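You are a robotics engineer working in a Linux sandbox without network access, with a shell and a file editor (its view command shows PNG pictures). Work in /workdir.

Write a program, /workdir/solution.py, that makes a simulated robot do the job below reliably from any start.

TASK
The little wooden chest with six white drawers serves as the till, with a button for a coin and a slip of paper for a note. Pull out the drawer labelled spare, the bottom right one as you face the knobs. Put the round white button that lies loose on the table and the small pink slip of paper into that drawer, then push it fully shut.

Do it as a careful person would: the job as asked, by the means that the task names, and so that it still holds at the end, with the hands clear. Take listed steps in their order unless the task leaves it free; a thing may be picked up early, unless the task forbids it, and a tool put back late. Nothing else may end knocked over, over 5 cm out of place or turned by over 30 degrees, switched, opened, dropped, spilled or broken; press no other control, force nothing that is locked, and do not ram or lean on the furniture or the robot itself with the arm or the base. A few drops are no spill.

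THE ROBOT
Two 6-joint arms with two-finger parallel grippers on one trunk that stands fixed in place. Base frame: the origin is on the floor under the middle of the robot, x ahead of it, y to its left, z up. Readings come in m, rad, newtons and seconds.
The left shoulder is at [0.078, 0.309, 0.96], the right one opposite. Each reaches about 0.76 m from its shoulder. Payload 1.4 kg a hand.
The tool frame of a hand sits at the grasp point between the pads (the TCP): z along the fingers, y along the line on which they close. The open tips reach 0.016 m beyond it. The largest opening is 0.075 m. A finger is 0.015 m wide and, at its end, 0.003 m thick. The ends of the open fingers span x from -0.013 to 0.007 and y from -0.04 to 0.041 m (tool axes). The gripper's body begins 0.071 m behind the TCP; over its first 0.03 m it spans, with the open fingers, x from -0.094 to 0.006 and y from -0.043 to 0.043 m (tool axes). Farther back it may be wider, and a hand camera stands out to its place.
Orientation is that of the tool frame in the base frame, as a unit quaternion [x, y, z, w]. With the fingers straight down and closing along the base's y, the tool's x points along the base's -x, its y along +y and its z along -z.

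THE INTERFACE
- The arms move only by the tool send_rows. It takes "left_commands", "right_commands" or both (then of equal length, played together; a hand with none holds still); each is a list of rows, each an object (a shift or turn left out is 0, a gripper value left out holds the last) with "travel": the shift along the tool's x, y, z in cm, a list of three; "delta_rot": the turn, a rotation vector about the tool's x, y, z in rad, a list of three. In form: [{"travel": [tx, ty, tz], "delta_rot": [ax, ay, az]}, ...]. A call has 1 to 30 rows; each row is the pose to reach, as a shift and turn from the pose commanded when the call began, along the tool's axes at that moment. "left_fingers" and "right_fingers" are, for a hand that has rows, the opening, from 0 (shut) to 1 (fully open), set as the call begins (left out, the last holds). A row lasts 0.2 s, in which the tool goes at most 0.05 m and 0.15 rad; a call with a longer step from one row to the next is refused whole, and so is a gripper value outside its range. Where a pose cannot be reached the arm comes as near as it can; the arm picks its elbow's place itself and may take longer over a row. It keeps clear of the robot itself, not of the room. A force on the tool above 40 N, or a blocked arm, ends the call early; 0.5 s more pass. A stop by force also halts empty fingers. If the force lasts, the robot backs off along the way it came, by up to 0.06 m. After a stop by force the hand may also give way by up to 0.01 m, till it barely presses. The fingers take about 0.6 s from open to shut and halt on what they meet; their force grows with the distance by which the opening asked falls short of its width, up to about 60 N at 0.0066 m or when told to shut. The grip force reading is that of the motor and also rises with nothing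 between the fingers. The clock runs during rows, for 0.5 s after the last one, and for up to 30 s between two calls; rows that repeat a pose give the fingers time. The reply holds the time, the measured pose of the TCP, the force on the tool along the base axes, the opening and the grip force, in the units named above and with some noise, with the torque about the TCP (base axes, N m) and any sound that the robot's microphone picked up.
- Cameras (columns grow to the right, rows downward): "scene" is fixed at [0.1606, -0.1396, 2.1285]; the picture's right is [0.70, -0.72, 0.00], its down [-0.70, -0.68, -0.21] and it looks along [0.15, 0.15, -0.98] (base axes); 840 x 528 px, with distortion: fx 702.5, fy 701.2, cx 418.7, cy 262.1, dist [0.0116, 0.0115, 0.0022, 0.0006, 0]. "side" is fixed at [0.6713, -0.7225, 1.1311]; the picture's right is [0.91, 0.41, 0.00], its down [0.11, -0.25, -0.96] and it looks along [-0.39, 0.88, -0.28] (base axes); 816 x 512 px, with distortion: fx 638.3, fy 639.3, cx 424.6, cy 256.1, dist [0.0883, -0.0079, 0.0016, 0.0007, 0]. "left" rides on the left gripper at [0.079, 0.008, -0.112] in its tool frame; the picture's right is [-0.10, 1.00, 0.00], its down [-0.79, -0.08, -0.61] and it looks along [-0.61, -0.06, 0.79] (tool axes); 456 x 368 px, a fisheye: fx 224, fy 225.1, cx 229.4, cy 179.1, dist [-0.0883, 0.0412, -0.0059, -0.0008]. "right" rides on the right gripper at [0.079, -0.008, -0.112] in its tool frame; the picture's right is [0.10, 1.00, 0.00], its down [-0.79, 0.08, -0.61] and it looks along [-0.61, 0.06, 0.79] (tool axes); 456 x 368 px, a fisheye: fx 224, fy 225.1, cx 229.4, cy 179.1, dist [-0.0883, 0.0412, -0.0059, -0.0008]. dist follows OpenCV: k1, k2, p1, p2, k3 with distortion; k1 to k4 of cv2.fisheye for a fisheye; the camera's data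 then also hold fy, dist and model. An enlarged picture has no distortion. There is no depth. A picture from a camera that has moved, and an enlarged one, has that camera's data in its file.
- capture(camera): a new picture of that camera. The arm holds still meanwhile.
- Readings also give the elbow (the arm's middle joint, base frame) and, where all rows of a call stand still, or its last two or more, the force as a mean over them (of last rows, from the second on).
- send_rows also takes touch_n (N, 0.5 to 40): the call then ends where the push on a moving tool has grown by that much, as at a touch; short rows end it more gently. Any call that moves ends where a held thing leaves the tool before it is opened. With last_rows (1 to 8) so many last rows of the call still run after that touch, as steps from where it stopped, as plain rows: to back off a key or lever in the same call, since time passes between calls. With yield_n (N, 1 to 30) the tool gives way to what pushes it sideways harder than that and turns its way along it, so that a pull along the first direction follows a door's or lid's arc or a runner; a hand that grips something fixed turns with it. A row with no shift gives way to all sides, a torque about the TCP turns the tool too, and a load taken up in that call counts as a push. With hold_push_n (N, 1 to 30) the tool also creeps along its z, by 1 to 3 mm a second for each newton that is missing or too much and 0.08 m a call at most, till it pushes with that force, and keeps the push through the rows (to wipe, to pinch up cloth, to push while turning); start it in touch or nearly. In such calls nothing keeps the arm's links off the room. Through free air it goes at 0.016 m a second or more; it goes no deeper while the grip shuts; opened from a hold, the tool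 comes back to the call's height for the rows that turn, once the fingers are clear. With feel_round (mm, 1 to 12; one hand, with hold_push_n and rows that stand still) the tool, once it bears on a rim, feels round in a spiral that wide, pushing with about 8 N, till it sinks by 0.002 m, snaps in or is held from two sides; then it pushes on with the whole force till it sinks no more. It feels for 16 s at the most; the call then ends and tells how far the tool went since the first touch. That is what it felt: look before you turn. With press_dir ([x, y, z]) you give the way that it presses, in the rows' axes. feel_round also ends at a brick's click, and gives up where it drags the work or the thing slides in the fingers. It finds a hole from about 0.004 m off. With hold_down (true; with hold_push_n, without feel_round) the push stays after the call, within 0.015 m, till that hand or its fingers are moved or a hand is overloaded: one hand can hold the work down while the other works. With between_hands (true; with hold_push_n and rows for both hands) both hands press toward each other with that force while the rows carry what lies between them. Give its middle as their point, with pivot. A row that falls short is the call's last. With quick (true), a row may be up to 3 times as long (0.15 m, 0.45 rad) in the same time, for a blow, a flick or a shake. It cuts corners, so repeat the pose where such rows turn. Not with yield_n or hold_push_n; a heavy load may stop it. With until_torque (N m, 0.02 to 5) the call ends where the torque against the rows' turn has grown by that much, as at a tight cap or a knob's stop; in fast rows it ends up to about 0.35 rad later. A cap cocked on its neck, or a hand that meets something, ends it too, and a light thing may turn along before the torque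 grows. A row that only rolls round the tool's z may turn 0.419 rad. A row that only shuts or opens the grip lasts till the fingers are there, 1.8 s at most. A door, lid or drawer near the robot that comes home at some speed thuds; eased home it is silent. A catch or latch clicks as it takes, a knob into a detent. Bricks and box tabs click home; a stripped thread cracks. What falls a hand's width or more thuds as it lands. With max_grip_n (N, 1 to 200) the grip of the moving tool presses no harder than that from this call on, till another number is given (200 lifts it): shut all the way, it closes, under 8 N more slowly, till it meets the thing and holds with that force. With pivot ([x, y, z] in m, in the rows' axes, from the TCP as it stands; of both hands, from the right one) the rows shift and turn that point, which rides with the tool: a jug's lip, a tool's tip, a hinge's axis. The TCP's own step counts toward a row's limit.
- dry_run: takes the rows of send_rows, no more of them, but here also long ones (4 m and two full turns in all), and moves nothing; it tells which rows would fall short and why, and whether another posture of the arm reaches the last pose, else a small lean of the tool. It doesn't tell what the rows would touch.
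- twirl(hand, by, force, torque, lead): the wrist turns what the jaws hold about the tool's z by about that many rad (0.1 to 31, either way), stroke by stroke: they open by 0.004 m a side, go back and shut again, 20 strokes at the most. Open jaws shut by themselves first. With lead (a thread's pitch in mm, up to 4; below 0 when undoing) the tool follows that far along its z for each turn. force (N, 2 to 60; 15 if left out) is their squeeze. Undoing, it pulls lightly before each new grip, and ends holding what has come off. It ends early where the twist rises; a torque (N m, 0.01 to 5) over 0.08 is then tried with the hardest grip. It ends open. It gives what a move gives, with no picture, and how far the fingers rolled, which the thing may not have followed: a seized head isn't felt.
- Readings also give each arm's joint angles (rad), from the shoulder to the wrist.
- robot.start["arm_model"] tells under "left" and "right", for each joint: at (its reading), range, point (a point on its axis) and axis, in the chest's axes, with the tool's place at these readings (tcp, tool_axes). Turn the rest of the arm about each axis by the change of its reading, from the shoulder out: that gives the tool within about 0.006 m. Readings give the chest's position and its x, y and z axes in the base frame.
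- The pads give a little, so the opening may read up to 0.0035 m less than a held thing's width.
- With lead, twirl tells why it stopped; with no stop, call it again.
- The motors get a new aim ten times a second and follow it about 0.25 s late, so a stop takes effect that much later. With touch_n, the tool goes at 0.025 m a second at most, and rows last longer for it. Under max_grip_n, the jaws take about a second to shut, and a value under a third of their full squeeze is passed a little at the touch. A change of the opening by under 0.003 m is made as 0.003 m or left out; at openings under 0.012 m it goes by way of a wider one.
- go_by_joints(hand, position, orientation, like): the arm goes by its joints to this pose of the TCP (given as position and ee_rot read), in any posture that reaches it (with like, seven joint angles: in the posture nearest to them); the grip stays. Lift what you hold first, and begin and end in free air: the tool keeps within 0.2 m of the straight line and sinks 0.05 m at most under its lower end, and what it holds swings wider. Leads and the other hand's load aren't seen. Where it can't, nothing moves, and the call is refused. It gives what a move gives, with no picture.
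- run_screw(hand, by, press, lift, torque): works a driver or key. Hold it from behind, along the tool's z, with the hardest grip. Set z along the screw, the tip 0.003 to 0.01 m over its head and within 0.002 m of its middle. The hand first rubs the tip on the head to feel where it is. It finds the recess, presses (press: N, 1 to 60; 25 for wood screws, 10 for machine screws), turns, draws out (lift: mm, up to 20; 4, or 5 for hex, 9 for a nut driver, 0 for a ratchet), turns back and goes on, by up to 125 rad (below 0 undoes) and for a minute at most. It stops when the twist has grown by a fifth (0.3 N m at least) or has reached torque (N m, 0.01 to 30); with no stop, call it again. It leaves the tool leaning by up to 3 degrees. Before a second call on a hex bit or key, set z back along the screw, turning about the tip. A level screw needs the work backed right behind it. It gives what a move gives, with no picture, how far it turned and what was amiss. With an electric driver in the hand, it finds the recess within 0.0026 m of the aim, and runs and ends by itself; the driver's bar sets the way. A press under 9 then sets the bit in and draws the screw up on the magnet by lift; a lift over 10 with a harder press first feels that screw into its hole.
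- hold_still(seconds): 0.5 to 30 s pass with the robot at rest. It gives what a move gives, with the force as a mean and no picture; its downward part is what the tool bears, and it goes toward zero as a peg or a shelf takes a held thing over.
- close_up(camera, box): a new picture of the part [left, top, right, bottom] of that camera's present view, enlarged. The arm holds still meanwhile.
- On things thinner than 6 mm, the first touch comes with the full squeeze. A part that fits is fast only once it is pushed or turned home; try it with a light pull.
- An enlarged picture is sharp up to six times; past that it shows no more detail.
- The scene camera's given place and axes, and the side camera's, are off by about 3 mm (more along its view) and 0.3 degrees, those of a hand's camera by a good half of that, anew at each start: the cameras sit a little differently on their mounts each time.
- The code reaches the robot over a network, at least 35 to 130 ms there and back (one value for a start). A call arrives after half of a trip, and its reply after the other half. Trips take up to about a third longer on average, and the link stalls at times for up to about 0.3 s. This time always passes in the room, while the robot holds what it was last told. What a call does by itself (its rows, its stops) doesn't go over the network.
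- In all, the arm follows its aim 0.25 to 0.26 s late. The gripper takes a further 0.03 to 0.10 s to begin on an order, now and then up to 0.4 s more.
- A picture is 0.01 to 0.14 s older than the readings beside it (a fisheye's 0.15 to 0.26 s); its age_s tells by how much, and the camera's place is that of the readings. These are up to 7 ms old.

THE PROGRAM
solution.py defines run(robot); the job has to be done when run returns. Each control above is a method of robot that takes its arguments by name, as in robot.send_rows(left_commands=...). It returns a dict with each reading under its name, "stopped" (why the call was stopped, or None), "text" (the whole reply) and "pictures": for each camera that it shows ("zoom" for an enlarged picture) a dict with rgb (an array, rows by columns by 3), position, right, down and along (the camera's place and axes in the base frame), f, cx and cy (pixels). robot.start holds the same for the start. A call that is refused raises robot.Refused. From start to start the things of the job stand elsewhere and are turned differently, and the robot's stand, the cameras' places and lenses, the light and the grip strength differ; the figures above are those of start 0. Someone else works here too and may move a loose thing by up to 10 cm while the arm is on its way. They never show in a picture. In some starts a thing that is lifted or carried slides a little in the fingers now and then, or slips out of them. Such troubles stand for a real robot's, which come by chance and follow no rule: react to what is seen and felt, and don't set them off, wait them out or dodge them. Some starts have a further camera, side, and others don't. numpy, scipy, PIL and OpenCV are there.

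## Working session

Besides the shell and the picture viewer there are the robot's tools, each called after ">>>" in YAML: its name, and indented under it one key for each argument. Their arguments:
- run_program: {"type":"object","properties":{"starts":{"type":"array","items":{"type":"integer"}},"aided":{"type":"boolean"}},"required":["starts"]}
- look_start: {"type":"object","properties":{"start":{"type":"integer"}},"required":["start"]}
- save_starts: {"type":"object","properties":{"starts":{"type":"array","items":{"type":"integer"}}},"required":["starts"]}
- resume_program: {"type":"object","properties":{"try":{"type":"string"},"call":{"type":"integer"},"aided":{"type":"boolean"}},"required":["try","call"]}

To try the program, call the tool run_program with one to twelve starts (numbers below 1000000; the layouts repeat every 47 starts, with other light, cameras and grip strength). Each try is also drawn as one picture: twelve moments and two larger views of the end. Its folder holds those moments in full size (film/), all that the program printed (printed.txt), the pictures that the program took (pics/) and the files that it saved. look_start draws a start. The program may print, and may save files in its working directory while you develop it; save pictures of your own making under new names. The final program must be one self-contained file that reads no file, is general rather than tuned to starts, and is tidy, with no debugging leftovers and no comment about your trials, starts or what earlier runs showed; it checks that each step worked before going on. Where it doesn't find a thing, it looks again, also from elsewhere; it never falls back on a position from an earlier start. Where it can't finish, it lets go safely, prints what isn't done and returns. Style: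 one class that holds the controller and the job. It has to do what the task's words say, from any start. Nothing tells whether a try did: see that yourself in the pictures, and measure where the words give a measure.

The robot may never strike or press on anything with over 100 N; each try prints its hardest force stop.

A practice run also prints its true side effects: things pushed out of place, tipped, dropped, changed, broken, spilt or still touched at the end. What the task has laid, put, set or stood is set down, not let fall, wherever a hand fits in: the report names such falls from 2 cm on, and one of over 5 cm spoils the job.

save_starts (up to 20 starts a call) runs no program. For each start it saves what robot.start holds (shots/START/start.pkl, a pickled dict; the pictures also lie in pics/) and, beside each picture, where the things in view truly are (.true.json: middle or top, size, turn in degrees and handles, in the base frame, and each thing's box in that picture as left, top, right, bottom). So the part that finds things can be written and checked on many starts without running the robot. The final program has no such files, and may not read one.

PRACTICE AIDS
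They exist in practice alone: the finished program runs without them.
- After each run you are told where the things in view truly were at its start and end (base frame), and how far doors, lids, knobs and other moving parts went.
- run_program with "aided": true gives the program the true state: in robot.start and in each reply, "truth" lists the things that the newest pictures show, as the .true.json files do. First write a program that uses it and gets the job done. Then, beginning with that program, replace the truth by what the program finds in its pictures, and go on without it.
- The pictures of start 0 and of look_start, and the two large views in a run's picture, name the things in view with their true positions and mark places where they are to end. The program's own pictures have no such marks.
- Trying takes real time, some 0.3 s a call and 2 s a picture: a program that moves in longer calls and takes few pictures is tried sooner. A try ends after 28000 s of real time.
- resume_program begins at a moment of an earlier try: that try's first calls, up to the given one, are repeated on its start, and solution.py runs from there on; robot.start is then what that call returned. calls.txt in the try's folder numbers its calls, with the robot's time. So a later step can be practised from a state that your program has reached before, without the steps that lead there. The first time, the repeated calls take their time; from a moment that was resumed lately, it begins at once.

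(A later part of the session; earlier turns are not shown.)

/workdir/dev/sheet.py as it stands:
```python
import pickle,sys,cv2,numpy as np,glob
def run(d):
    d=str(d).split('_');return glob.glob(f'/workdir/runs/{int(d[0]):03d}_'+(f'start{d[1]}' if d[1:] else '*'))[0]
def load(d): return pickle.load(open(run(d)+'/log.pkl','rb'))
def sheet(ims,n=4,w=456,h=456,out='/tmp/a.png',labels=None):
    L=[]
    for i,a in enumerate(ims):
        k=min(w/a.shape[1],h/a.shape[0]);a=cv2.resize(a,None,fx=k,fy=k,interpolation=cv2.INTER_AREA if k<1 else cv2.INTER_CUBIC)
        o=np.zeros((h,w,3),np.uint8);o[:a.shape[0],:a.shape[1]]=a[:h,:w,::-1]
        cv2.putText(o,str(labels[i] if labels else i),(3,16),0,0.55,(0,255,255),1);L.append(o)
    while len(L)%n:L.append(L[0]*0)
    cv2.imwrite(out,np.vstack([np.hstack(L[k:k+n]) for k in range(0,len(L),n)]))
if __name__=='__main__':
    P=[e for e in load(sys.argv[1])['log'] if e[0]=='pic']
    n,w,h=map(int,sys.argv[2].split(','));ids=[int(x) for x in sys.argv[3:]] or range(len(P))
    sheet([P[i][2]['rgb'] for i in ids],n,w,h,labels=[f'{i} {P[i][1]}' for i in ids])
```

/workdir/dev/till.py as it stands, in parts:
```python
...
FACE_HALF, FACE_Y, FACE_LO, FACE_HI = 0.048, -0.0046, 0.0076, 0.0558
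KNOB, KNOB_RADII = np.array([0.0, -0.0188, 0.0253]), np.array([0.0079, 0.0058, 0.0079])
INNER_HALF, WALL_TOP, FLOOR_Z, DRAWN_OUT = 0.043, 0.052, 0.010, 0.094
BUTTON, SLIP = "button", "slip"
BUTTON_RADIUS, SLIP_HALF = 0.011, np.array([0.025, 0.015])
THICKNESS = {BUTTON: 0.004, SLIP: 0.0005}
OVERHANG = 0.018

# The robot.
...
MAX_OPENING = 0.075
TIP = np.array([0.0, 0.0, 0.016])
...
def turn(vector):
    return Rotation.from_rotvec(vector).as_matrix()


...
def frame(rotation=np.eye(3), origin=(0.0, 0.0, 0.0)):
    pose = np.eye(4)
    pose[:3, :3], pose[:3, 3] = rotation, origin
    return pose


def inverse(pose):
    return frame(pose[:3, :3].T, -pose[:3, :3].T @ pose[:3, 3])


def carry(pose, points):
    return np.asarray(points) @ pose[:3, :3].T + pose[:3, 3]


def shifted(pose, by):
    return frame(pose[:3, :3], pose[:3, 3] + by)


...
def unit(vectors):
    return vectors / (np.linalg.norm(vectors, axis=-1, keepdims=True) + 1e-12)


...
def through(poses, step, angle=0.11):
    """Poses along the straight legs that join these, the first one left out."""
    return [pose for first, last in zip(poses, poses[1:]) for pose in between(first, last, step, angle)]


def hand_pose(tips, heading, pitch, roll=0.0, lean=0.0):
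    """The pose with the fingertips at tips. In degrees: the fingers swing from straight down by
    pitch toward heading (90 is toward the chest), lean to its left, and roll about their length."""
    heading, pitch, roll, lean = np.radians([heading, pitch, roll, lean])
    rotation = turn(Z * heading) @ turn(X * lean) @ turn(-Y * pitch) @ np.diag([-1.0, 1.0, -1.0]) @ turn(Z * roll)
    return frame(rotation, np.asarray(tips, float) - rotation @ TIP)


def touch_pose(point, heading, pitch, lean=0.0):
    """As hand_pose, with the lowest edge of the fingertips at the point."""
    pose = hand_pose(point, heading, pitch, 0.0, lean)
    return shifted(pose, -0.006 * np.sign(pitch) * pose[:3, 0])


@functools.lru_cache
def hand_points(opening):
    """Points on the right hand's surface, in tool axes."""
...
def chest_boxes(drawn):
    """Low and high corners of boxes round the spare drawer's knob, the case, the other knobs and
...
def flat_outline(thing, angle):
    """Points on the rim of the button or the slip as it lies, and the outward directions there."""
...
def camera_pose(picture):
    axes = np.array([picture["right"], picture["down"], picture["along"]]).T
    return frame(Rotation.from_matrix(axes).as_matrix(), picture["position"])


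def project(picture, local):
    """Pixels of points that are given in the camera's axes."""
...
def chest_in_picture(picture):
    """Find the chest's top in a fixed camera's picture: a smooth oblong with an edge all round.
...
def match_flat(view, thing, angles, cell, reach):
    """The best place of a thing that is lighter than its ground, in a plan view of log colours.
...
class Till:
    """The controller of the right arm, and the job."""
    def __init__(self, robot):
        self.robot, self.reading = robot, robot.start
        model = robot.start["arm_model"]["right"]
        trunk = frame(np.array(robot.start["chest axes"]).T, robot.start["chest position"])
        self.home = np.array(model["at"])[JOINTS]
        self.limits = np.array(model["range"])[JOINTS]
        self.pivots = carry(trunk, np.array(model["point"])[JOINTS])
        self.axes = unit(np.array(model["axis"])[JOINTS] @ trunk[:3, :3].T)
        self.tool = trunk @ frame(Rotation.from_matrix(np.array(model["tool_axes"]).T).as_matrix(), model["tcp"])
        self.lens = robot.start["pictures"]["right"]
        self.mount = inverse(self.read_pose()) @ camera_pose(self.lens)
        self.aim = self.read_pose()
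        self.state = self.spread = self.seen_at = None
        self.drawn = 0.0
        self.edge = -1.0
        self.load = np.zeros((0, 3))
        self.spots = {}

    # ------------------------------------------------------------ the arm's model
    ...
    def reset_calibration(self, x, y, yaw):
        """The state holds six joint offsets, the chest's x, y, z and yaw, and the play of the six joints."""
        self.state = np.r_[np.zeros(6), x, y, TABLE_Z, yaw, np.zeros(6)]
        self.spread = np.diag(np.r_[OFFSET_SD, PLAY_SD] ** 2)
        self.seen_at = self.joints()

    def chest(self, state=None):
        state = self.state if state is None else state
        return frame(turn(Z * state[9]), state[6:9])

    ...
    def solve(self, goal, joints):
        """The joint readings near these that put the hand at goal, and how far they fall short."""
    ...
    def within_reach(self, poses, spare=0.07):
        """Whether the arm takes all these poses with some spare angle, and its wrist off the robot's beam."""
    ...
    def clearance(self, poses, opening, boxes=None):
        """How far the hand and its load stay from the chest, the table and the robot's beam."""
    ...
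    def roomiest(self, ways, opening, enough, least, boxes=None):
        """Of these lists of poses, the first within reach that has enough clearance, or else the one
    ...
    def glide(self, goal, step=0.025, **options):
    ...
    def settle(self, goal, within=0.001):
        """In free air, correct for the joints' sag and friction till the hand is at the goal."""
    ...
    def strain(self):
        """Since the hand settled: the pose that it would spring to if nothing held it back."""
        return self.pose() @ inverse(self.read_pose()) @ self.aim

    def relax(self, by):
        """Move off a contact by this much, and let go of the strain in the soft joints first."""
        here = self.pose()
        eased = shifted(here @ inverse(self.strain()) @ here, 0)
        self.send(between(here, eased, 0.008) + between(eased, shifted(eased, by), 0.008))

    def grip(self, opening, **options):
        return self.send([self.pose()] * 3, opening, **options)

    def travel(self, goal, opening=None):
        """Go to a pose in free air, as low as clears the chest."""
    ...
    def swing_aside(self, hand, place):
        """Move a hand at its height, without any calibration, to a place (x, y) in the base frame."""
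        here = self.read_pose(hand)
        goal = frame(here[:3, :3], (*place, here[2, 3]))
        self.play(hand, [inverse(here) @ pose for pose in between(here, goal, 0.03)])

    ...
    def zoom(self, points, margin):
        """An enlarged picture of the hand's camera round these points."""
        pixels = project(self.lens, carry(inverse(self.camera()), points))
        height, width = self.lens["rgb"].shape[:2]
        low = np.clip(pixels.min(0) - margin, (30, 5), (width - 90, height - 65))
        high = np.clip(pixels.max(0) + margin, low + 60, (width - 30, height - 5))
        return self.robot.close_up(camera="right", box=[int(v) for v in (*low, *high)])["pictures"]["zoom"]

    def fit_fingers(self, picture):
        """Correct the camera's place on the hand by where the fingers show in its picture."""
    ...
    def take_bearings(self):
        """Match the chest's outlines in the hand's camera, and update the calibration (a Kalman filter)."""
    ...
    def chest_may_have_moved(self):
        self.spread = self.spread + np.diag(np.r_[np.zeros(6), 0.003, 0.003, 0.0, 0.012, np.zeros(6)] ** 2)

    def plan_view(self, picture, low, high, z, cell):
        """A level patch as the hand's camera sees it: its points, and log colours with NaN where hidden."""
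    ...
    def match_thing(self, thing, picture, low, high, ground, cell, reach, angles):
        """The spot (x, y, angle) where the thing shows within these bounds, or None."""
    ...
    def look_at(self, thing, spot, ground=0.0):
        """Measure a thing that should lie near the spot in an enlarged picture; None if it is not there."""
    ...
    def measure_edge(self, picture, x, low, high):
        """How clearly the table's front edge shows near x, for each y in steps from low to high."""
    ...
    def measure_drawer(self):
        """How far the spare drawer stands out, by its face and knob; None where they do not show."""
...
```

```bash
cd /workdir && python - <<'E'
s=open('dev/till.py').read()
s=s.replace("eased = shifted(here @ inverse(self.strain()) @ here, 0)","eased = here @ inverse(self.strain()) @ here")
s=s.replace("""OVERHANG = 0.018
""","""
# Where the work is done: the slip is taken where it juts over the table's edge, right of the chest.
STATION_X, OVERHANG = 0.2, 0.018
SLIP_RESTS = [(x, y) for y in (-0.115, -0.08, -0.04) for x in (0.19, 0.15)]
BUTTON_RESTS = [(0.16, -0.035), (0.21, -0.04), (0.16, -0.11), (0.22, -0.11)]
APART = 0.052

# Places to look from: the fingertips, their heading and their pitch.
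CHEST_VIEWS = [((0.0, -0.10, 0.19), 90, 20), ((0.12, -0.09, 0.17), 125, 25)]
EDGE_VIEWS = [((0.12, -0.085, 0.11), 140, 10), ((0.07, -0.075, 0.14), 90, 0)]
TABLE_VIEWS = [EDGE_VIEWS[1], ((0.18, 0.03, 0.15), 100, 20), ((-0.07, -0.06, 0.15), 130, 10),
               ((0.22, -0.09, 0.13), 80, 10), ((0.0, -0.07, 0.15), 90, 30)]
FRONT_VIEWS = [((0.08, -0.09, 0.09), 125, 30), ((0.1, -0.06, 0.12), 135, 20)]
INSIDE_VIEWS = [((0.0, -0.015, 0.15), 90, 5), ((0.02, -0.03, 0.15), 120, 15)]
HEADINGS = sorted(range(-20, 181, 10), key=lambda heading: abs(heading - 108))
""")
s=s.replace("""@functools.lru_cache
def hand_points""",'''def approach(pose, distance=0.04):
    """The poses by which the hand comes to this one along its fingers."""
    return [shifted(pose, -pose[:3, 2] * back) for back in (distance, distance / 2, 0.0)]


def spaced(corners, step):
    """Points along a path with these corners, at most step apart."""
    return np.array([corners[0]] + [pose[:2, 3] for pose in through([frame(origin=(*c, 0.0)) for c in corners], step)])


@functools.lru_cache
def hand_points''')
s=s.replace("        self.spots = {}\n","        self.spots = {BUTTON: None, SLIP: None}\n        self.stowed = set()\n")
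s+='''
    def look_from(self, view):
        goal = hand_pose(*view)
        if np.allclose(self.pose(), goal, atol=0.02):
            return True
        self.travel(goal, MAX_OPENING)
        return self.take_bearings()

    # ------------------------------------------------------------ finding things

    def find_chest(self):
        self.fit_fingers(self.lens)
        if self.reading["left_position"][1] < 0.38:
            self.swing_aside("left", (0.27, 0.45))
        for _ in range(2):
            for camera in ("scene", "side"):
                if camera in self.robot.start["pictures"]:
                    score, *place = chest_in_picture(self.robot.capture(camera=camera)["pictures"][camera])
                    self.reset_calibration(*place)
                    if score > 0.45 and sum(self.look_from(view) for view in CHEST_VIEWS) and self.look_from(FRONT_VIEWS[0]):
                        return
            self.swing_aside("right", (0.27, -0.35))
        raise RuntimeError("the chest was not found")

    def find_edge(self):
        """The table's edge is the one line that shows at the same place from two viewpoints."""
        clearness = []
        for view in EDGE_VIEWS:
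            self.look_from(view)
            places, clear = self.measure_edge(self.robot.capture(camera="right")["pictures"]["right"], 0.12, -0.21, -0.1)
            clearness.append(cv2.GaussianBlur(clear, (0, 0), 3).ravel())
        self.edge = places[np.prod(clearness, 0).argmax()]

    def locate(self, thing):
        """Where the thing lies on the table. If that is not known, look from one place after another."""
        for view in TABLE_VIEWS:
            if self.spots[thing] is None:
                self.look_from(view)
                picture = self.robot.capture(camera="right")["pictures"]["right"]
                spot = self.match_thing(thing, picture, (-0.3, self.edge - 0.03), (0.4, 0.2), 0.0, 0.002, 0.003,
                                        np.radians(np.arange(0, 180, 15)))
                self.spots[thing] = None if spot is None else self.look_at(thing, spot)
        return self.spots[thing]

    def in_drawer(self, thing):
        for view in INSIDE_VIEWS:
            self.look_from(view)
            low, high = (-INNER_HALF, -self.drawn), (INNER_HALF, 0.02)
            picture = self.zoom([(x, y, FLOOR_Z) for x in (low[0], high[0]) for y in (low[1], high[1])], 5)
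            if self.match_thing(thing, picture, low, high, FLOOR_Z, 0.001, 0.002, np.radians(np.arange(0, 180, 6))) is not None:
                return True
        return False

    def check_drawer(self):
        """Measure how far the drawer stands out, after the hand has worked on it."""
        self.chest_may_have_moved()
        for view in FRONT_VIEWS:
            drawn = self.measure_drawer() if self.look_from(view) else None
            if drawn is not None:
                self.drawn = float(drawn) if drawn > 0.0012 else 0.0
                return
        raise RuntimeError("the drawer cannot be seen")

    # ------------------------------------------------------------ working the drawer

    def pull_drawer(self):
        for _ in range(4):
            if self.drawn > DRAWN_OUT - 0.004:
                return
            knob, out = KNOB - Y * self.drawn, -Y * (DRAWN_OUT - self.drawn)
            grasps = (hand_pose(knob, heading, pitch, 90) for pitch in (70, 66, 62, 58) for heading in (120, 130, 110))
            ways = (approach(shifted(grasp, 0.004 * grasp[:3, 2]), 0.035) for grasp in grasps)
            way = next((way for way in ways if self.within_reach(way + [shifted(pose, out) for pose in way])), None)
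            if way is None:
                raise RuntimeError("the knob is out of reach")
            self.travel(way[0], 0.026)
            self.take_bearings()
            self.settle(way[1])
            self.glide(way[2], 0.005)
            self.settle(way[2])
            self.grip(0.0, max_grip_n=25)
            if self.opening() > 0.008:
                goal = shifted(self.pose(), out)
                self.glide(shifted(goal, 0.012 * Y), 0.008)
                self.glide(goal, 0.004)
                self.drawn = DRAWN_OUT
            self.grip(0.026)
            self.relax(-0.03 * way[2][:3, 2])
            self.check_drawer()
        if self.drawn <= DRAWN_OUT - 0.004:
            raise RuntimeError("the drawer does not come out")

    def shut_drawer(self):
        """Ease the drawer home with the shut fingertips on its face, beside the knob."""
        for beyond in (0.001, 0.002, 0.003, 0.005):
            if self.drawn == 0:
                return
            pushes = (hand_pose((0.031, FACE_Y, 0.03), heading, pitch, 90) for pitch in (62, 55) for heading in (105, 115))
            homes = (shifted(push, Y * (FACE_Y - carry(push, hand_points(0.0))[:, 1].max())) for push in pushes)
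            ways = ([shifted(home, -Y * (self.drawn + 0.02)), home] for home in homes)
            way = next((way for way in ways if self.within_reach(way)), None)
            if way is None:
                raise RuntimeError("the drawer's face is out of reach")
            self.travel(way[0], 0.0)
            self.take_bearings()
            self.settle(way[0], 0.002)
            self.glide(shifted(way[1], -0.012 * Y), 0.008)
            for _ in range(2):
                self.glide(shifted(way[1], beyond * Y), 0.002)
            self.drawn = 0.0
            self.relax(-0.03 * Y)
            self.check_drawer()
        if self.drawn:
            raise RuntimeError("the drawer does not shut")

    # ------------------------------------------------------------ sliding things over the table

    def come_over(self, thing, way, opening):
        """Go to the start of a way to the thing and look at it again. Returns the shift that the way
        needs, or None where the thing is no longer there."""
        spot = self.spots[thing]
        self.travel(way[0], opening)
        self.take_bearings()
        if unit(self.camera()[:3, 3] - (*spot[:2], 0.0))[2] < 0.4:
            return np.zeros(3)
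        self.spots[thing] = seen = self.look_at(thing, spot)
        if seen is None or np.linalg.norm((seen - spot)[:2]) > 0.008:
            return None
        return np.r_[(seen - spot)[:2], 0.0]

    def free_paths(self, thing, ends):
        """Paths from the thing to one of these ends that keep away from the other thing."""
        start, other = self.spots[thing][:2], self.spots[SLIP if thing == BUTTON else BUTTON]
        lane = [(start[0] + 0.03, -0.085), (0.09, -0.085)] if start[0] < 0.06 else [(start[0] + 0.04, start[1])]
        paths = [spaced([start, *via, end], 0.018) for end in ends for via in ([], lane)]
        if other is None:
            return paths
        room = min(APART, np.linalg.norm(other[:2] - start) - 0.002)
        return [path for path in paths if np.linalg.norm(path - other[:2], axis=1).min() > room]

    def slide(self, thing, paths, twist=0.0):
        """Press the fingertips on the thing and draw it along one of the paths, turning it by twist
        (degrees). False where the hand has no room for any of them."""
        spot = self.spots[thing]
        opening, off_middle = (0.014, 0.008) if thing == SLIP else (0.0, 0.0)
        leans = (0,) if thing == SLIP else (0, -15, 15, -30)

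        def way_for(path, heading, pitch, lean):
            turns = np.linspace(0, twist, len(path))
            angles = spot[2] + np.radians(turns)
            points = np.c_[path + off_middle * np.c_[np.cos(angles), np.sin(angles)], np.full(len(path), THICKNESS[thing])]
            poses = [touch_pose(point, heading + by - twist / 2, pitch, lean) for point, by in zip(points, turns)]
            return approach(poses[0]) + poses[1:]

        way = self.roomiest((way_for(path, heading, pitch, lean) for pitch in (12, 22, 32, 42, 52) for lean in leans
                             for heading in HEADINGS for path in paths[:4]), opening, 0.012, 0.001)
        if way is None:
            return False
        shift = self.come_over(thing, way, opening)
        if shift is None:
            return True
        self.settle(shifted(way[2], shift - 0.008 * way[2][:3, 2]))
        self.glide(shifted(way[2], shift - 0.004 * Z), 0.003)
        for pose in through(way[2:], 0.02, 0.15) + [way[-1]] * 3:
            press = self.tips()[2] - carry(self.strain(), TIP)[2]
            goal = shifted(pose, Z * (self.tips()[2] - carry(pose, TIP)[2] + press - 0.005))
            if np.linalg.norm((carry(way[-1], TIP) - self.tips())[:2]) < 0.0015 and not twist:
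                break
            if self.glide(goal, 0.006):
                break
        moved = carry(self.pose() @ inverse(shifted(way[2], shift)), (*self.spots[thing][:2], 0.0))
        self.relax(0.012 * Z)
        self.travel(shifted(way[-1], (way[0] - way[2])[:3, 3] + 0.02 * Z))
        self.take_bearings()
        self.spots[thing] = self.look_at(thing, moved)
        return True

    def lay_out(self):
        """With the drawer shut, slide the things to where the hand gets at them once it is open."""
        for _ in range(6):
            button, slip = (None if thing in self.stowed else self.locate(thing) for thing in (BUTTON, SLIP))
            slip_far = slip is not None and (slip[0] < 0.11 or slip[1] > -0.02)
            paths = self.free_paths(SLIP, SLIP_RESTS) if slip_far else None
            if button is not None and (paths == [] or self.way_to_button(DRAWN_OUT) is None):
                if self.slide(BUTTON, self.free_paths(BUTTON, BUTTON_RESTS)):
                    continue
            if not (paths and self.slide(SLIP, paths)):
                return

    # ------------------------------------------------------------ taking and laying down

    def way_to_button(self, drawn):
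        poses = (touch_pose((*self.spots[BUTTON][:2], 0.0), heading, pitch) for pitch in (15, 25, 5) for heading in HEADINGS)
        ways = (approach(shifted(pose, 0.003 * unit(pose[:3, 0] * (1, 1, 0)))) for pose in poses)
        return self.roomiest(ways, 0.036, 0.014, 0.009, chest_boxes(drawn))

    def take_button(self):
        """True once the button is held, False where that needs another try, None where there is no room."""
        way = self.way_to_button(self.drawn)
        if way is None:
            return False if self.slide(BUTTON, self.free_paths(BUTTON, BUTTON_RESTS)) else None
        shift = self.come_over(BUTTON, way, 0.036)
        if shift is None:
            return False
        self.settle(shifted(way[2], shift + 0.008 * Z))
        self.glide(shifted(way[2], shift - 0.002 * Z), 0.003)
        self.grip(0.0, max_grip_n=20)
        held = 0.016 < self.opening() < 0.025
        if not held:
            self.grip(0.036)
        self.spots[BUTTON] = None
        self.relax(0.025 * Z)
        self.load = carry(inverse(way[2]), np.c_[flat_outline(BUTTON, 0)[0], np.zeros(24)] + carry(way[2], TIP) * (1, 1, 0))
        return held and self.opening() > 0.016

    def take_slip(self):
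        """As take_button. The slip is slid out over the table's edge and taken there by its faces."""
        x, y, angle = self.spots[SLIP]
        askew = 90 - np.degrees(angle)
        if abs(x - STATION_X) > 0.025 or abs(askew) > 20 or abs(self.edge + SLIP_HALF[0] - y - OVERHANG) > 0.004:
            twist = np.clip(askew, -45, 45) * (abs(askew) > 8)
            end = (STATION_X, self.edge + (SLIP_HALF[0] - OVERHANG if abs(askew - twist) < 12 else 0.05))
            return False if self.slide(SLIP, self.free_paths(SLIP, [end]), twist) else None
        tips = np.array([x - (y - self.edge + 0.01) / np.tan(angle), self.edge - 0.0025, 0.004])
        grasps = (hand_pose(tips, 90, pitch, 90) for pitch in (72, 68, 64, 60, 55))
        ways = ([shifted(grasp, (0, -0.035, 0.025)), shifted(grasp, -0.03 * Y), grasp] for grasp in grasps)
        way = next((way for way in ways if self.within_reach(way)), None)
        if way is None:
            return None
        self.travel(way[0], 0.032)
        self.take_bearings()
        self.settle(way[1])
        self.glide(shifted(way[2], -0.004 * Y), 0.006)
        self.settle(way[2])
        self.grip(0.0, max_grip_n=30)
        self.spots[SLIP] = None
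        self.load = np.array([(x, 0.0, z) for x in (-0.016, 0.0, 0.016) for z in (0.02, 0.035, 0.051)])
        return not self.relax(np.array([0.0, -0.005, 0.04]))

    def lay_in_drawer(self, thing):
        """Carry the held thing into the open drawer and let it go on the floor."""
        if thing == BUTTON:
            wide = 0.027
            ends = [hand_pose((0.0, y, FLOOR_Z + 0.007), 90, pitch)
                    for pitch in (20, 25, 30, 35) for y in np.arange(-0.066, -0.04, 0.002)]
        else:
            wide = 0.01
            ends = [hand_pose((x, y, FLOOR_Z + 0.024), 90, pitch, 90)
                    for pitch in (25, 32) for y in np.arange(-0.06, -0.03, 0.003) for x in (0.018, 0.01)]
        rise = 0.055 if thing == BUTTON else 0.07
        ways = ([shifted(end, np.array([0, -back, rise]) * k / 5) for k in range(5, -1, -1)]
                for end in ends for back in (0.0, 0.01, 0.02))
        way = self.roomiest(ways, wide, 1.0, 0.0)
        if way is None:
            raise RuntimeError("the hand does not fit into the drawer")
        if self.travel(way[0]):
            return
        self.take_bearings()
        self.settle(way[0])
        for pose in (way[2], way[4], way[5]):
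            if self.glide(pose, 0.006):
                break
        self.grip(wide)
        self.load = np.zeros((0, 3))
        for pose in (way[3], way[0]):
            self.glide(pose, 0.008)

    def stow(self, thing):
        for _ in range(8):
            if self.locate(thing) is None:
                return
            held = self.take_button() if thing == BUTTON else self.take_slip()
            if held is None:
                return
            if held:
                self.lay_in_drawer(thing)
            self.load = np.zeros((0, 3))
            if held and self.in_drawer(thing):
                self.stowed.add(thing)
                return

    def work(self):
        self.find_chest()
        self.find_edge()
        for _ in range(3):
            self.lay_out()
            self.pull_drawer()
            for thing in (BUTTON, SLIP):
                if thing not in self.stowed:
                    self.stow(thing)
            self.shut_drawer()
            if len(self.stowed) == 2:
                return


def run(robot):
    Till(robot).work()
'''
open('dev/till.py','w').write(s)
E
cat > dev/spy.py <<'E'
"""dev harness: runs Till with a log of calls, pictures and method results"""
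import sys,pickle,time,traceback,copy;sys.path.insert(0,'/workdir/dev')
import till
from till import *
np.set_printoptions(precision=1,suppress=True,linewidth=200)
KEYS=('state','spread','seen_at','drawn','edge','mount','reading','load','aim')
class Spy:
    def __init__(s,robot): s.r=robot;s.start=robot.start;s.Refused=robot.Refused;s.log=[];s.owner=None;s.truth={};s.n=0;s.np=0;s.note(robot.start)
    def note(s,r):
        for t in r.get('truth') or []:
            if t['name']!='button' or t['centre'][2]<.815: s.truth[t['name']]=t
    def __getattr__(s,n):
        f=getattr(s.r,n)
        def call(**kw):
            r=f(**kw);o=s.owner;s.n+=1;s.note(r)
            if 'right_commands' in kw or 'left_commands' in kw:
                s.log.append(('move','/'.join(o.stack),kw,{k:v for k,v in r.items() if k!='truth'}))
                x=[l for l in r['text'].split('\n') if not l.startswith(('left_','right_','chest','time_s','right joints','left joints'))]
                if x: o.out('   !',s.n,x)
            for k,p in r.get('pictures',{}).items():
                s.log.append(('pic','/'.join(o.stack[-2:]),p,o.reading,r.get('truth'),{k:copy.copy(getattr(o,k)) for k in KEYS},kw.get('camera')));s.np+=1
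            return r
        return call
def short(v):
    if isinstance(v,np.ndarray): return str((1000*v).round(1)) if v.size<=3 else 'A'
    if isinstance(v,float): return '%.4g'%v
    if isinstance(v,list): return 'L%d'%len(v)
    if isinstance(v,tuple): return '('+','.join(short(x) for x in v)+')'
    return 'D' if isinstance(v,dict) else str(v)
class Dev(Till):
    SNAP=()
    def __init__(s,robot):
        s.stack=[];s.f=open('trace.txt','w');super().__init__(Spy(robot));s.robot.owner=s;s.C=None
        t=s.robot.truth.get('spare drawer')
        if t: s.C=frame(turn(-Z*np.pi/4),[*t['handles'][0][:2],.76])@frame(origin=[0,.0195,0])
    def out(s,*a): print(*a,file=s.f,flush=True)
    def where(s):
        o=''
        if s.state is not None:
            P=s.pose();z=P[:3,2];o='tip %s h%.0f p%.0f'%(short(s.tips()),np.degrees(np.arctan2(z[1],z[0])),np.degrees(np.arccos(-z[2])))
        return '[%d/%d t%.0f %s w%.1f]'%(s.robot.n,s.robot.np,s.reading['time_s'],o,1000*s.opening())
    def truth(s):
        if s.C is None: return ''
        T=s.robot.truth;o=' TRUE'
        for k,n in(('b','button'),('s','pink offcut of collage paper')):
            if n in T: o+=' '+k+short(carry(inverse(s.C),T[n]['centre']))
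        return o+' d%.0f'%(1000*T['spare drawer']['now'])
    def snap(s,cam='side',at=None,half=0.07):
        if cam not in s.robot.start['pictures']: cam='scene'
        P=carry(s.chest(),s.tips() if at is None else at);p=s.robot.start['pictures'][cam];L=carry(inverse(camera_pose(p)),P);u=project(p,L);h=half*p['f']/L[2];H,W=p['rgb'].shape[:2]
        s.stack.append('SNAP')
        try: s.robot.close_up(camera=cam,box=[int(v) for v in (max(0,u[0]-h*1.6),max(0,u[1]-h),min(W,u[0]+h*1.6),min(H,u[1]+h))])
        except s.robot.Refused as e: s.out('refused',e)
        s.stack.pop()
def wrap(name,cls):
    f=getattr(cls,name)
    def g(s,*a,**k):
        s.stack.append(name);t0=time.process_time()
        if name in BIG: s.out(' '*len(s.stack)+'>',name,*[short(x) for x in a])
        try: r=f(s,*a,**k)
        finally: s.stack.pop()
        if name in QUIET: s.out(' '*len(s.stack),name,short(r[0]) if name=='match_chest' else short(r));return r
        s.out(' '*len(s.stack),name,*[short(x) for x in a if not isinstance(x,dict)][:2],'->',short(r),s.where(),s.truth() if name in TR else '','cpu%.0f'%(time.process_time()-t0) if name in BIG else '')
        if name in s.SNAP: s.snap()
        return r
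    setattr(Dev,name,g)
BIG='find_chest find_edge lay_out pull_drawer shut_drawer slide take_button take_slip lay_in_drawer in_drawer'.split()
QUIET=['match_chest','fit_fingers'];TR=['look_at','measure_drawer','in_drawer']
for n in BIG+QUIET+'look_at measure_drawer grip relax settle travel'.split(): wrap(n,Till)
_mf=till.match_flat
def go(robot,cls=Dev,job=None):
    s=cls(robot)
    def mf(*a):
        r=_mf(*a);s.out(' '*len(s.stack),'   flat',a[1],a[3],'%.2f'%r[0]);return r
    till.match_flat=mf
    try: (job or cls.work)(s)
    except Exception: s.out(traceback.format_exc());print(traceback.format_exc()[-600:])
    finally:
        s.out('edge',s.edge,'stowed',s.stowed);print('stowed',s.stowed,'drawn',s.drawn)
        pickle.dump(dict(start=s.robot.start,log=s.robot.log),open('log.pkl','wb'))
E
cat > solution.py <<'E'
import sys;sys.path.insert(0,'/workdir/dev')
from spy import *
Dev.SNAP=('grip','relax')
def run(robot): go(robot)
E
python -c "
import sys;sys.path.insert(0,'dev');import spy"
```

```text
(no output)
```

>>> run_program:
  starts: [6]
  aided: true

```text
start 6: the program ran to its end; ended at 15 s after 14 calls; force stops 0; side effects: none; picture: runs/011_start6/film.png
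truly, at the start (base frame, m): spare drawer middle [0.459, 0.03, 0.782], slid to 0.0 (shut 0.0, open 0.095); button middle [0.521, -0.098, 0.762], turned -22.0 degrees; pink offcut of collage paper middle [0.276, 0.035, 0.761], its own corners [[0.276, 0.006, 0.76], [0.301, 0.05, 0.76], [0.275, 0.065, 0.76], [0.25, 0.021, 0.76]], 100% lying open; brown offcut of collage paper middle [0.283, 0.544, 0.761], its own corners [[0.263, 0.523, 0.76], [0.311, 0.537, 0.76], [0.302, 0.566, 0.76], [0.255, 0.552, 0.76]], 100% lying open; papered torso middle [0.171, 0.517, 0.766], turned -45.0 degrees; pearl flourish middle [0.23, 0.611, 0.762], turned -45.0 degrees; buds drawer middle [0.312, 0.177, 0.838], slid to 0.0 (shut 0.0, open 0.095); white torso middle [0.118, 0.57, 0.766], turned -45.0 degrees; pearl flourish middle [0.201, 0.64, 0.762], turned -45.0 degrees; blossoms drawer middle [0.386, 0.103, 0.838], slid to 0.0 (shut 0.0, open 0.095); buttons drawer middle [0.459, 0.03, 0.838], slid to 0.0 (shut 0.0, open 0.095); peach-rose dress form middle [0.504, 0.361, 0.779], turned -38.0 degrees; flourish card middle [0.187, 0.654, 0.76], turned -45.0 degrees; glue sticks drawer middle [0.312, 0.177, 0.782], slid to 0.0 (shut 0.0, open 0.095); rhinestone flourish middle [0.172, 0.669, 0.762], turned -45.0 degrees; pearl-trimmed dress form middle [0.581, 0.314, 0.872], turned -57.0 degrees
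truly, at the end (base frame, m): spare drawer middle [0.459, 0.03, 0.782], slid to 0.0 (shut 0.0, open 0.095); button middle [0.521, -0.098, 0.762], turned -22.0 degrees; pink offcut of collage paper middle [0.276, 0.035, 0.761], its own corners [[0.276, 0.006, 0.76], [0.301, 0.05, 0.76], [0.275, 0.065, 0.76], [0.25, 0.021, 0.76]], 100% lying open; button middle [0.47, 0.0, 0.829], turned 35.0 degrees; button middle [0.45, 0.02, 0.829], turned -5.0 degrees; buttons drawer middle [0.459, 0.03, 0.838], slid to 0.0 (shut 0.0, open 0.095); blossoms drawer middle [0.386, 0.103, 0.838], slid to 0.0 (shut 0.0, open 0.095); trim chest middle [0.4, 0.117, 0.819], turned -45.0 degrees; cameos drawer middle [0.386, 0.103, 0.782], slid to 0.0 (shut 0.0, open 0.095); brown offcut of collage paper middle [0.283, 0.544, 0.761], its own corners [[0.263, 0.523, 0.76], [0.311, 0.537, 0.76], [0.302, 0.566, 0.76], [0.255, 0.552, 0.76]], 100% lying open; papered torso middle [0.171, 0.517, 0.766], turned -45.0 degrees; white paper rose middle [0.627, 0.018, 0.772], turned -180.0 degrees; white paper rose middle [0.66, -0.016, 0.772], turned -82.0 degrees; pearl flourish middle [0.23, 0.611, 0.762], turned -45.0 degrees; green rose tray middle [0.661, 0.018, 0.767], turned -45.0 degrees; buds drawer middle [0.312, 0.177, 0.838], slid to 0.0 (shut 0.0, open 0.095)
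truly, parts that move: spare drawer slides from 0 (shut) to 95 (open) mm: 0 at the start, 0 to 0 on the way, 0 at the end; buds drawer slides from 0 (shut) to 95 (open) mm: 0 at the start, 0 to 0 on the way, 0 at the end; blossoms drawer slides from 0 (shut) to 95 (open) mm: 0 at the start, 0 to 0 on the way, 0 at the end; buttons drawer slides from 0 (shut) to 95 (open) mm: 0 at the start, 0 to 0 on the way, 0 at the end; glue sticks drawer slides from 0 (shut) to 95 (open) mm: 0 at the start, 0 to 0 on the way, 0 at the end; cameos drawer slides from 0 (shut) to 95 (open) mm: 0 at the start, 0 to 0 on the way, 0 at the end
else self.locate(thing) for thing in (BUTTON, SLIP))
                                                      ~~~~~~~~~~~^^^^^^^
  File "/workdir/dev/till.py", line 797, in locate
    self.look_from(view)
    ~~~~~~~~~~~~~~^^^^^^
  File "/workdir/dev/till.py", line 765, in look_from
    self.travel(goal, MAX_OPENING)
    ~~~~~~~~~~~^^^^^^^^^^^^^^^^^^^
  File "/workdir/dev/spy.py", line 60, in g
    try: r=f(s,*a,**k)
           ~^^^^^^^^^^
  File "/workdir/dev/till.py", line 615, in travel
    raise RuntimeError("a place is out of the arm's reach")
RuntimeError: a place is out of the arm's reach

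stowed set() drawn 0.0
```

```bash
cd /workdir && grep -v '^ *File\|^    ' runs/011*/trace.txt | head -30; head -40 runs/011*/trace.txt | cut -c1-170; cat > dev/lay.py <<'E'
import sys,pickle;sys.path.insert(0,'/workdir/dev')
from till import *
np.set_printoptions(precision=3,suppress=True,linewidth=200)
class R: pass
ts=[]
for i,kn in {0:(.413,-.0165),1:(.413,.054),10:(.449,.019),12:(.378,.019)}.items():
    r=R();r.start=pickle.load(open(f'/workdir/shots/{i}/start.pkl','rb'));t=Till(r)
    t.reset_calibration(kn[0]+.0138,kn[1]+.0138,-np.pi/4);t.edge=-.165;ts.append(t)
def margin(G):
    o=[]
    for t in ts:
        q,sh=t.solve(G,t.home);o.append(-99 if sh>5e-4 else np.degrees(np.abs(t.limits-q[:,None]).min()))
    return min(o)
E
python - <<'E'
import sys;sys.path.insert(0,'/workdir/dev')
from lay import *
for v in CHEST_VIEWS+EDGE_VIEWS+TABLE_VIEWS+FRONT_VIEWS+INSIDE_VIEWS:
    G=hand_pose(*v);o=''
    for dp in(0,10,20): o+=' %.0f'%margin(hand_pose(v[0],v[1],v[2]+dp))
    for t in ts:t.drawn=.094
    print(v,o,round(1000*min(t.clearance([G],.075) for t in ts)))
E
```

```text
 > find_chest
  fit_fingers True
  travel A 0.075 -> None [2/1 t5 tip [  -1.5 -100.6  193.4] h89 p20 w75.0]  
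  match_chest 0.8005
  travel A 0.075 -> None [4/2 t7 tip [120.1 -89.4 166.2] h125 p24 w75.0]  
  match_chest 0.8927
  travel A 0.075 -> None [6/3 t9 tip [ 83.8 -91.6  87.7] h126 p30 w75.0]  
  match_chest 0.9789
 find_chest -> None [7/4 t9 tip [ 86.1 -94.2  88.5] h126 p29 w75.0]  cpu5
 > find_edge
  travel A 0.075 -> None [8/4 t11 tip [117.7 -85.5 114.4] h138 p11 w75.0]  
  match_chest 0.8901
  travel A 0.075 -> None [11/6 t14 tip [ 69.5 -74.2 140.2] h71 p0 w75.0]  
  match_chest 0.7108
 find_edge -> None [13/8 t14 tip [ 70.1 -74.3 139.5] h95 p0 w75.0]  cpu2
 > lay_out
Traceback (most recent call last):
RuntimeError: a place is out of the arm's reach

edge -0.15999999999999998 stowed set()
 > find_chest
  fit_fingers True
  travel A 0.075 -> None [2/1 t5 tip [  -1.5 -100.6  193.4] h89 p20 w75.0]  
  match_chest 0.8005
  travel A 0.075 -> None [4/2 t7 tip [120.1 -89.4 166.2] h125 p24 w75.0]  
  match_chest 0.8927
  travel A 0.075 -> None [6/3 t9 tip [ 83.8 -91.6  87.7] h126 p30 w75.0]  
  match_chest 0.9789
 find_chest -> None [7/4 t9 tip [ 86.1 -94.2  88.5] h126 p29 w75.0]  cpu5
 > find_edge
  travel A 0.075 -> None [8/4 t11 tip [117.7 -85.5 114.4] h138 p11 w75.0]  
  match_chest 0.8901
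  travel A 0.075 -> None [11/6 t14 tip [ 69.5 -74.2 140.2] h71 p0 w75.0]  
  match_chest 0.7108
 find_edge -> None [13/8 t14 tip [ 70.1 -74.3 139.5] h95 p0 w75.0]  cpu2
 > lay_out
     flat button 0.002 0.84
Traceback (most recent call last):
  File "/workdir/dev/spy.py", line 76, in go
    try: (job or cls.work)(s)
         ~~~~~~~~~~~~~~~~~^^^
  File "/workdir/dev/till.py", line 1045, in work
    self.lay_out()
    ~~~~~~~~~~~~^^
  File "/workdir/dev/spy.py", line 60, in g
    try: r=f(s,*a,**k)
           ~^^^^^^^^^^
  File "/workdir/dev/till.py", line 940, in lay_out
    button, slip = (None if thing in self.stowed else self.locate(thing) for thing in (BUTTON, SLIP))
    ^^^^^^^^^^^^
  File "/workdir/dev/till.py", line 940, in <genexpr>
    button, slip = (None if thing in self.stowed else self.locate(thing) for thing in (BUTTON, SLIP))
                                                      ~~~~~~~~~~~^^^^^^^
  File "/workdir/dev/till.py", line 797, in locate
    self.look_from(view)
    ~~~~~~~~~~~~~~^^^^^^
  File "/workdir/dev/till.py", line 765, in look_from
    self.travel(goal, MAX_OPENING)
    ~~~~~~~~~~~^^^^^^^^^^^^^^^^^^^
  File "/workdir/dev/spy.py", line 60, in g
((0.0, -0.1, 0.19), 90, 20)  31 47 54 116
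((0.12, -0.09, 0.17), 125, 25)  22 31 40 120
((0.12, -0.085, 0.11), 140, 10)  17 22 27 70
((0.07, -0.075, 0.14), 90, 0)  -99 18 37 63
((0.07, -0.075, 0.14), 90, 0)  -99 18 37 63
((0.18, 0.03, 0.15), 100, 20)  -99 -99 39 91
((-0.07, -0.06, 0.15), 130, 10)  14 29 43 41
((0.22, -0.09, 0.13), 80, 10)  -99 29 48 140
((0.0, -0.07, 0.15), 90, 30)  53 53 41 70
((0.08, -0.09, 0.09), 125, 30)  49 52 42 36
((0.1, -0.06, 0.12), 135, 20)  21 29 36 65
((0.0, -0.015, 0.15), 90, 5)  -99 13 37 33
((0.02, -0.03, 0.15), 120, 15)  13 31 46 32
```

```bash
cd /workdir && python - <<'E'
s=open('dev/till.py').read()
a=s.index("EDGE_VIEWS =");b=s.index("HEADINGS =")
s=s[:a]+'''EDGE_VIEWS = [((0.12, -0.085, 0.11), 140, 12), ((0.06, -0.085, 0.14), 130, 15)]
TABLE_VIEWS = [((0.08, -0.085, 0.15), 100, 15), ((0.18, 0.03, 0.14), 100, 40), ((-0.07, -0.06, 0.15), 130, 15),
               ((0.22, -0.1, 0.13), 80, 20), ((0.0, -0.07, 0.15), 90, 30)]
FRONT_VIEWS = [((0.08, -0.09, 0.09), 125, 30), ((0.1, -0.06, 0.12), 135, 25)]
INSIDE_VIEWS = [((0.0, -0.01, 0.15), 90, 20), ((0.02, -0.03, 0.15), 120, 20)]
'''+s[b:]
s=s.replace('["right"], 0.12, -0.21, -0.1)','["right"], 0.08, -0.21, -0.1)')
open('dev/till.py','w').write(s)
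E
cat > dev/rep.py <<'E'
"""replay helpers: t=at(run,i) gives a Till in the state of picture i"""
import sys;sys.path.insert(0,'/workdir/dev')
from till import *
import till
from sheet import load,sheet
np.set_printoptions(precision=3,suppress=True,linewidth=200)
class R: pass
_c={}
def pics(run):
    if run not in _c:
        _c.clear();D=load(run);_c[run]=D,[e for e in D['log'] if e[0]=='pic']
    return _c[run][1]
def at(run,i):
    e=pics(run)[i];r=R();r.start=_c[run][0]['start'];t=Till(r);t.__dict__.update(e[5]);t.pic=e[2];t.truth=e[4]
    t.zoom=lambda *a:t.pic
    return t
def show(view):
    v=np.nan_to_num(np.exp(view)-12);v=v/max(1,np.percentile(v,99.5));return (255*np.clip(v,0,1)**.7).astype(np.uint8)[::-1].copy()
E
python - <<'E'
import sys;sys.path.insert(0,'/workdir/dev')
from rep import *
print([(i,e[1]) for i,e in enumerate(pics(11))])
ims=[]
for i in (5,7,8):
    t=at(11,i);g,v=t.plan_view(t.pic,(-.3,-.22),(.4,.2),0.004*(i==8),.001);ims+=[t.pic['rgb'],show(v)]
    if i<8:
        p,c=t.measure_edge(t.pic,.12,-.21,-.1);print(p[c.argmax()],c[::4].round(2))
t.edge=-.16
g,v=t.plan_view(t.pic,(-.3,-.19),(.4,.2),0.004,.002);s,r,c,a=match_flat(v,BUTTON,[0],.002,.003);print(s,g[r,c],v[r-2:r+3,c-2:c+3].mean((0,1)))
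sheet(ims,2,700,420)
E
```

```text
[(0, 'find_chest'), (1, 'find_chest'), (2, 'find_chest'), (3, 'find_chest'), (4, 'find_edge'), (5, 'find_edge'), (6, 'find_edge'), (7, 'find_edge'), (8, 'lay_out')]
-0.15999999999999998 [0.18 0.15 0.17 0.13 0.12 0.1  0.1  0.14 0.11 0.11 0.1  0.08 0.08 0.08 0.08 0.1  0.1  0.14 0.15 0.14 0.14 0.2  0.26 0.34 0.66 0.86 0.78 0.52 0.28 0.22 0.2  0.16 0.17 0.17 0.14 0.14 0.1  0.13 0.13
 0.12 0.13 0.17 0.23 0.27 0.24 0.3  0.23 0.28 0.31 0.28 0.25 0.22 0.26 0.26 0.24 0.16]
-0.16049999999999998 [0.   0.   0.   0.   0.   0.01 0.02 0.03 0.06 0.1  0.12 0.19 0.25 0.28 0.26 0.16 0.17 0.17 0.11 0.37 0.6  0.49 0.3  0.31 0.51 0.98 0.89 0.78 0.38 0.18 0.15 0.15 0.14 0.15 0.12 0.1  0.08 0.09 0.09
 0.09 0.11 0.15 0.21 0.23 0.21 0.22 0.23 0.29 0.26 0.21 0.22 0.21 0.2  0.26 0.26 0.16]
0.842714983793957 [0.382 0.15  0.004] [nan nan nan]
```

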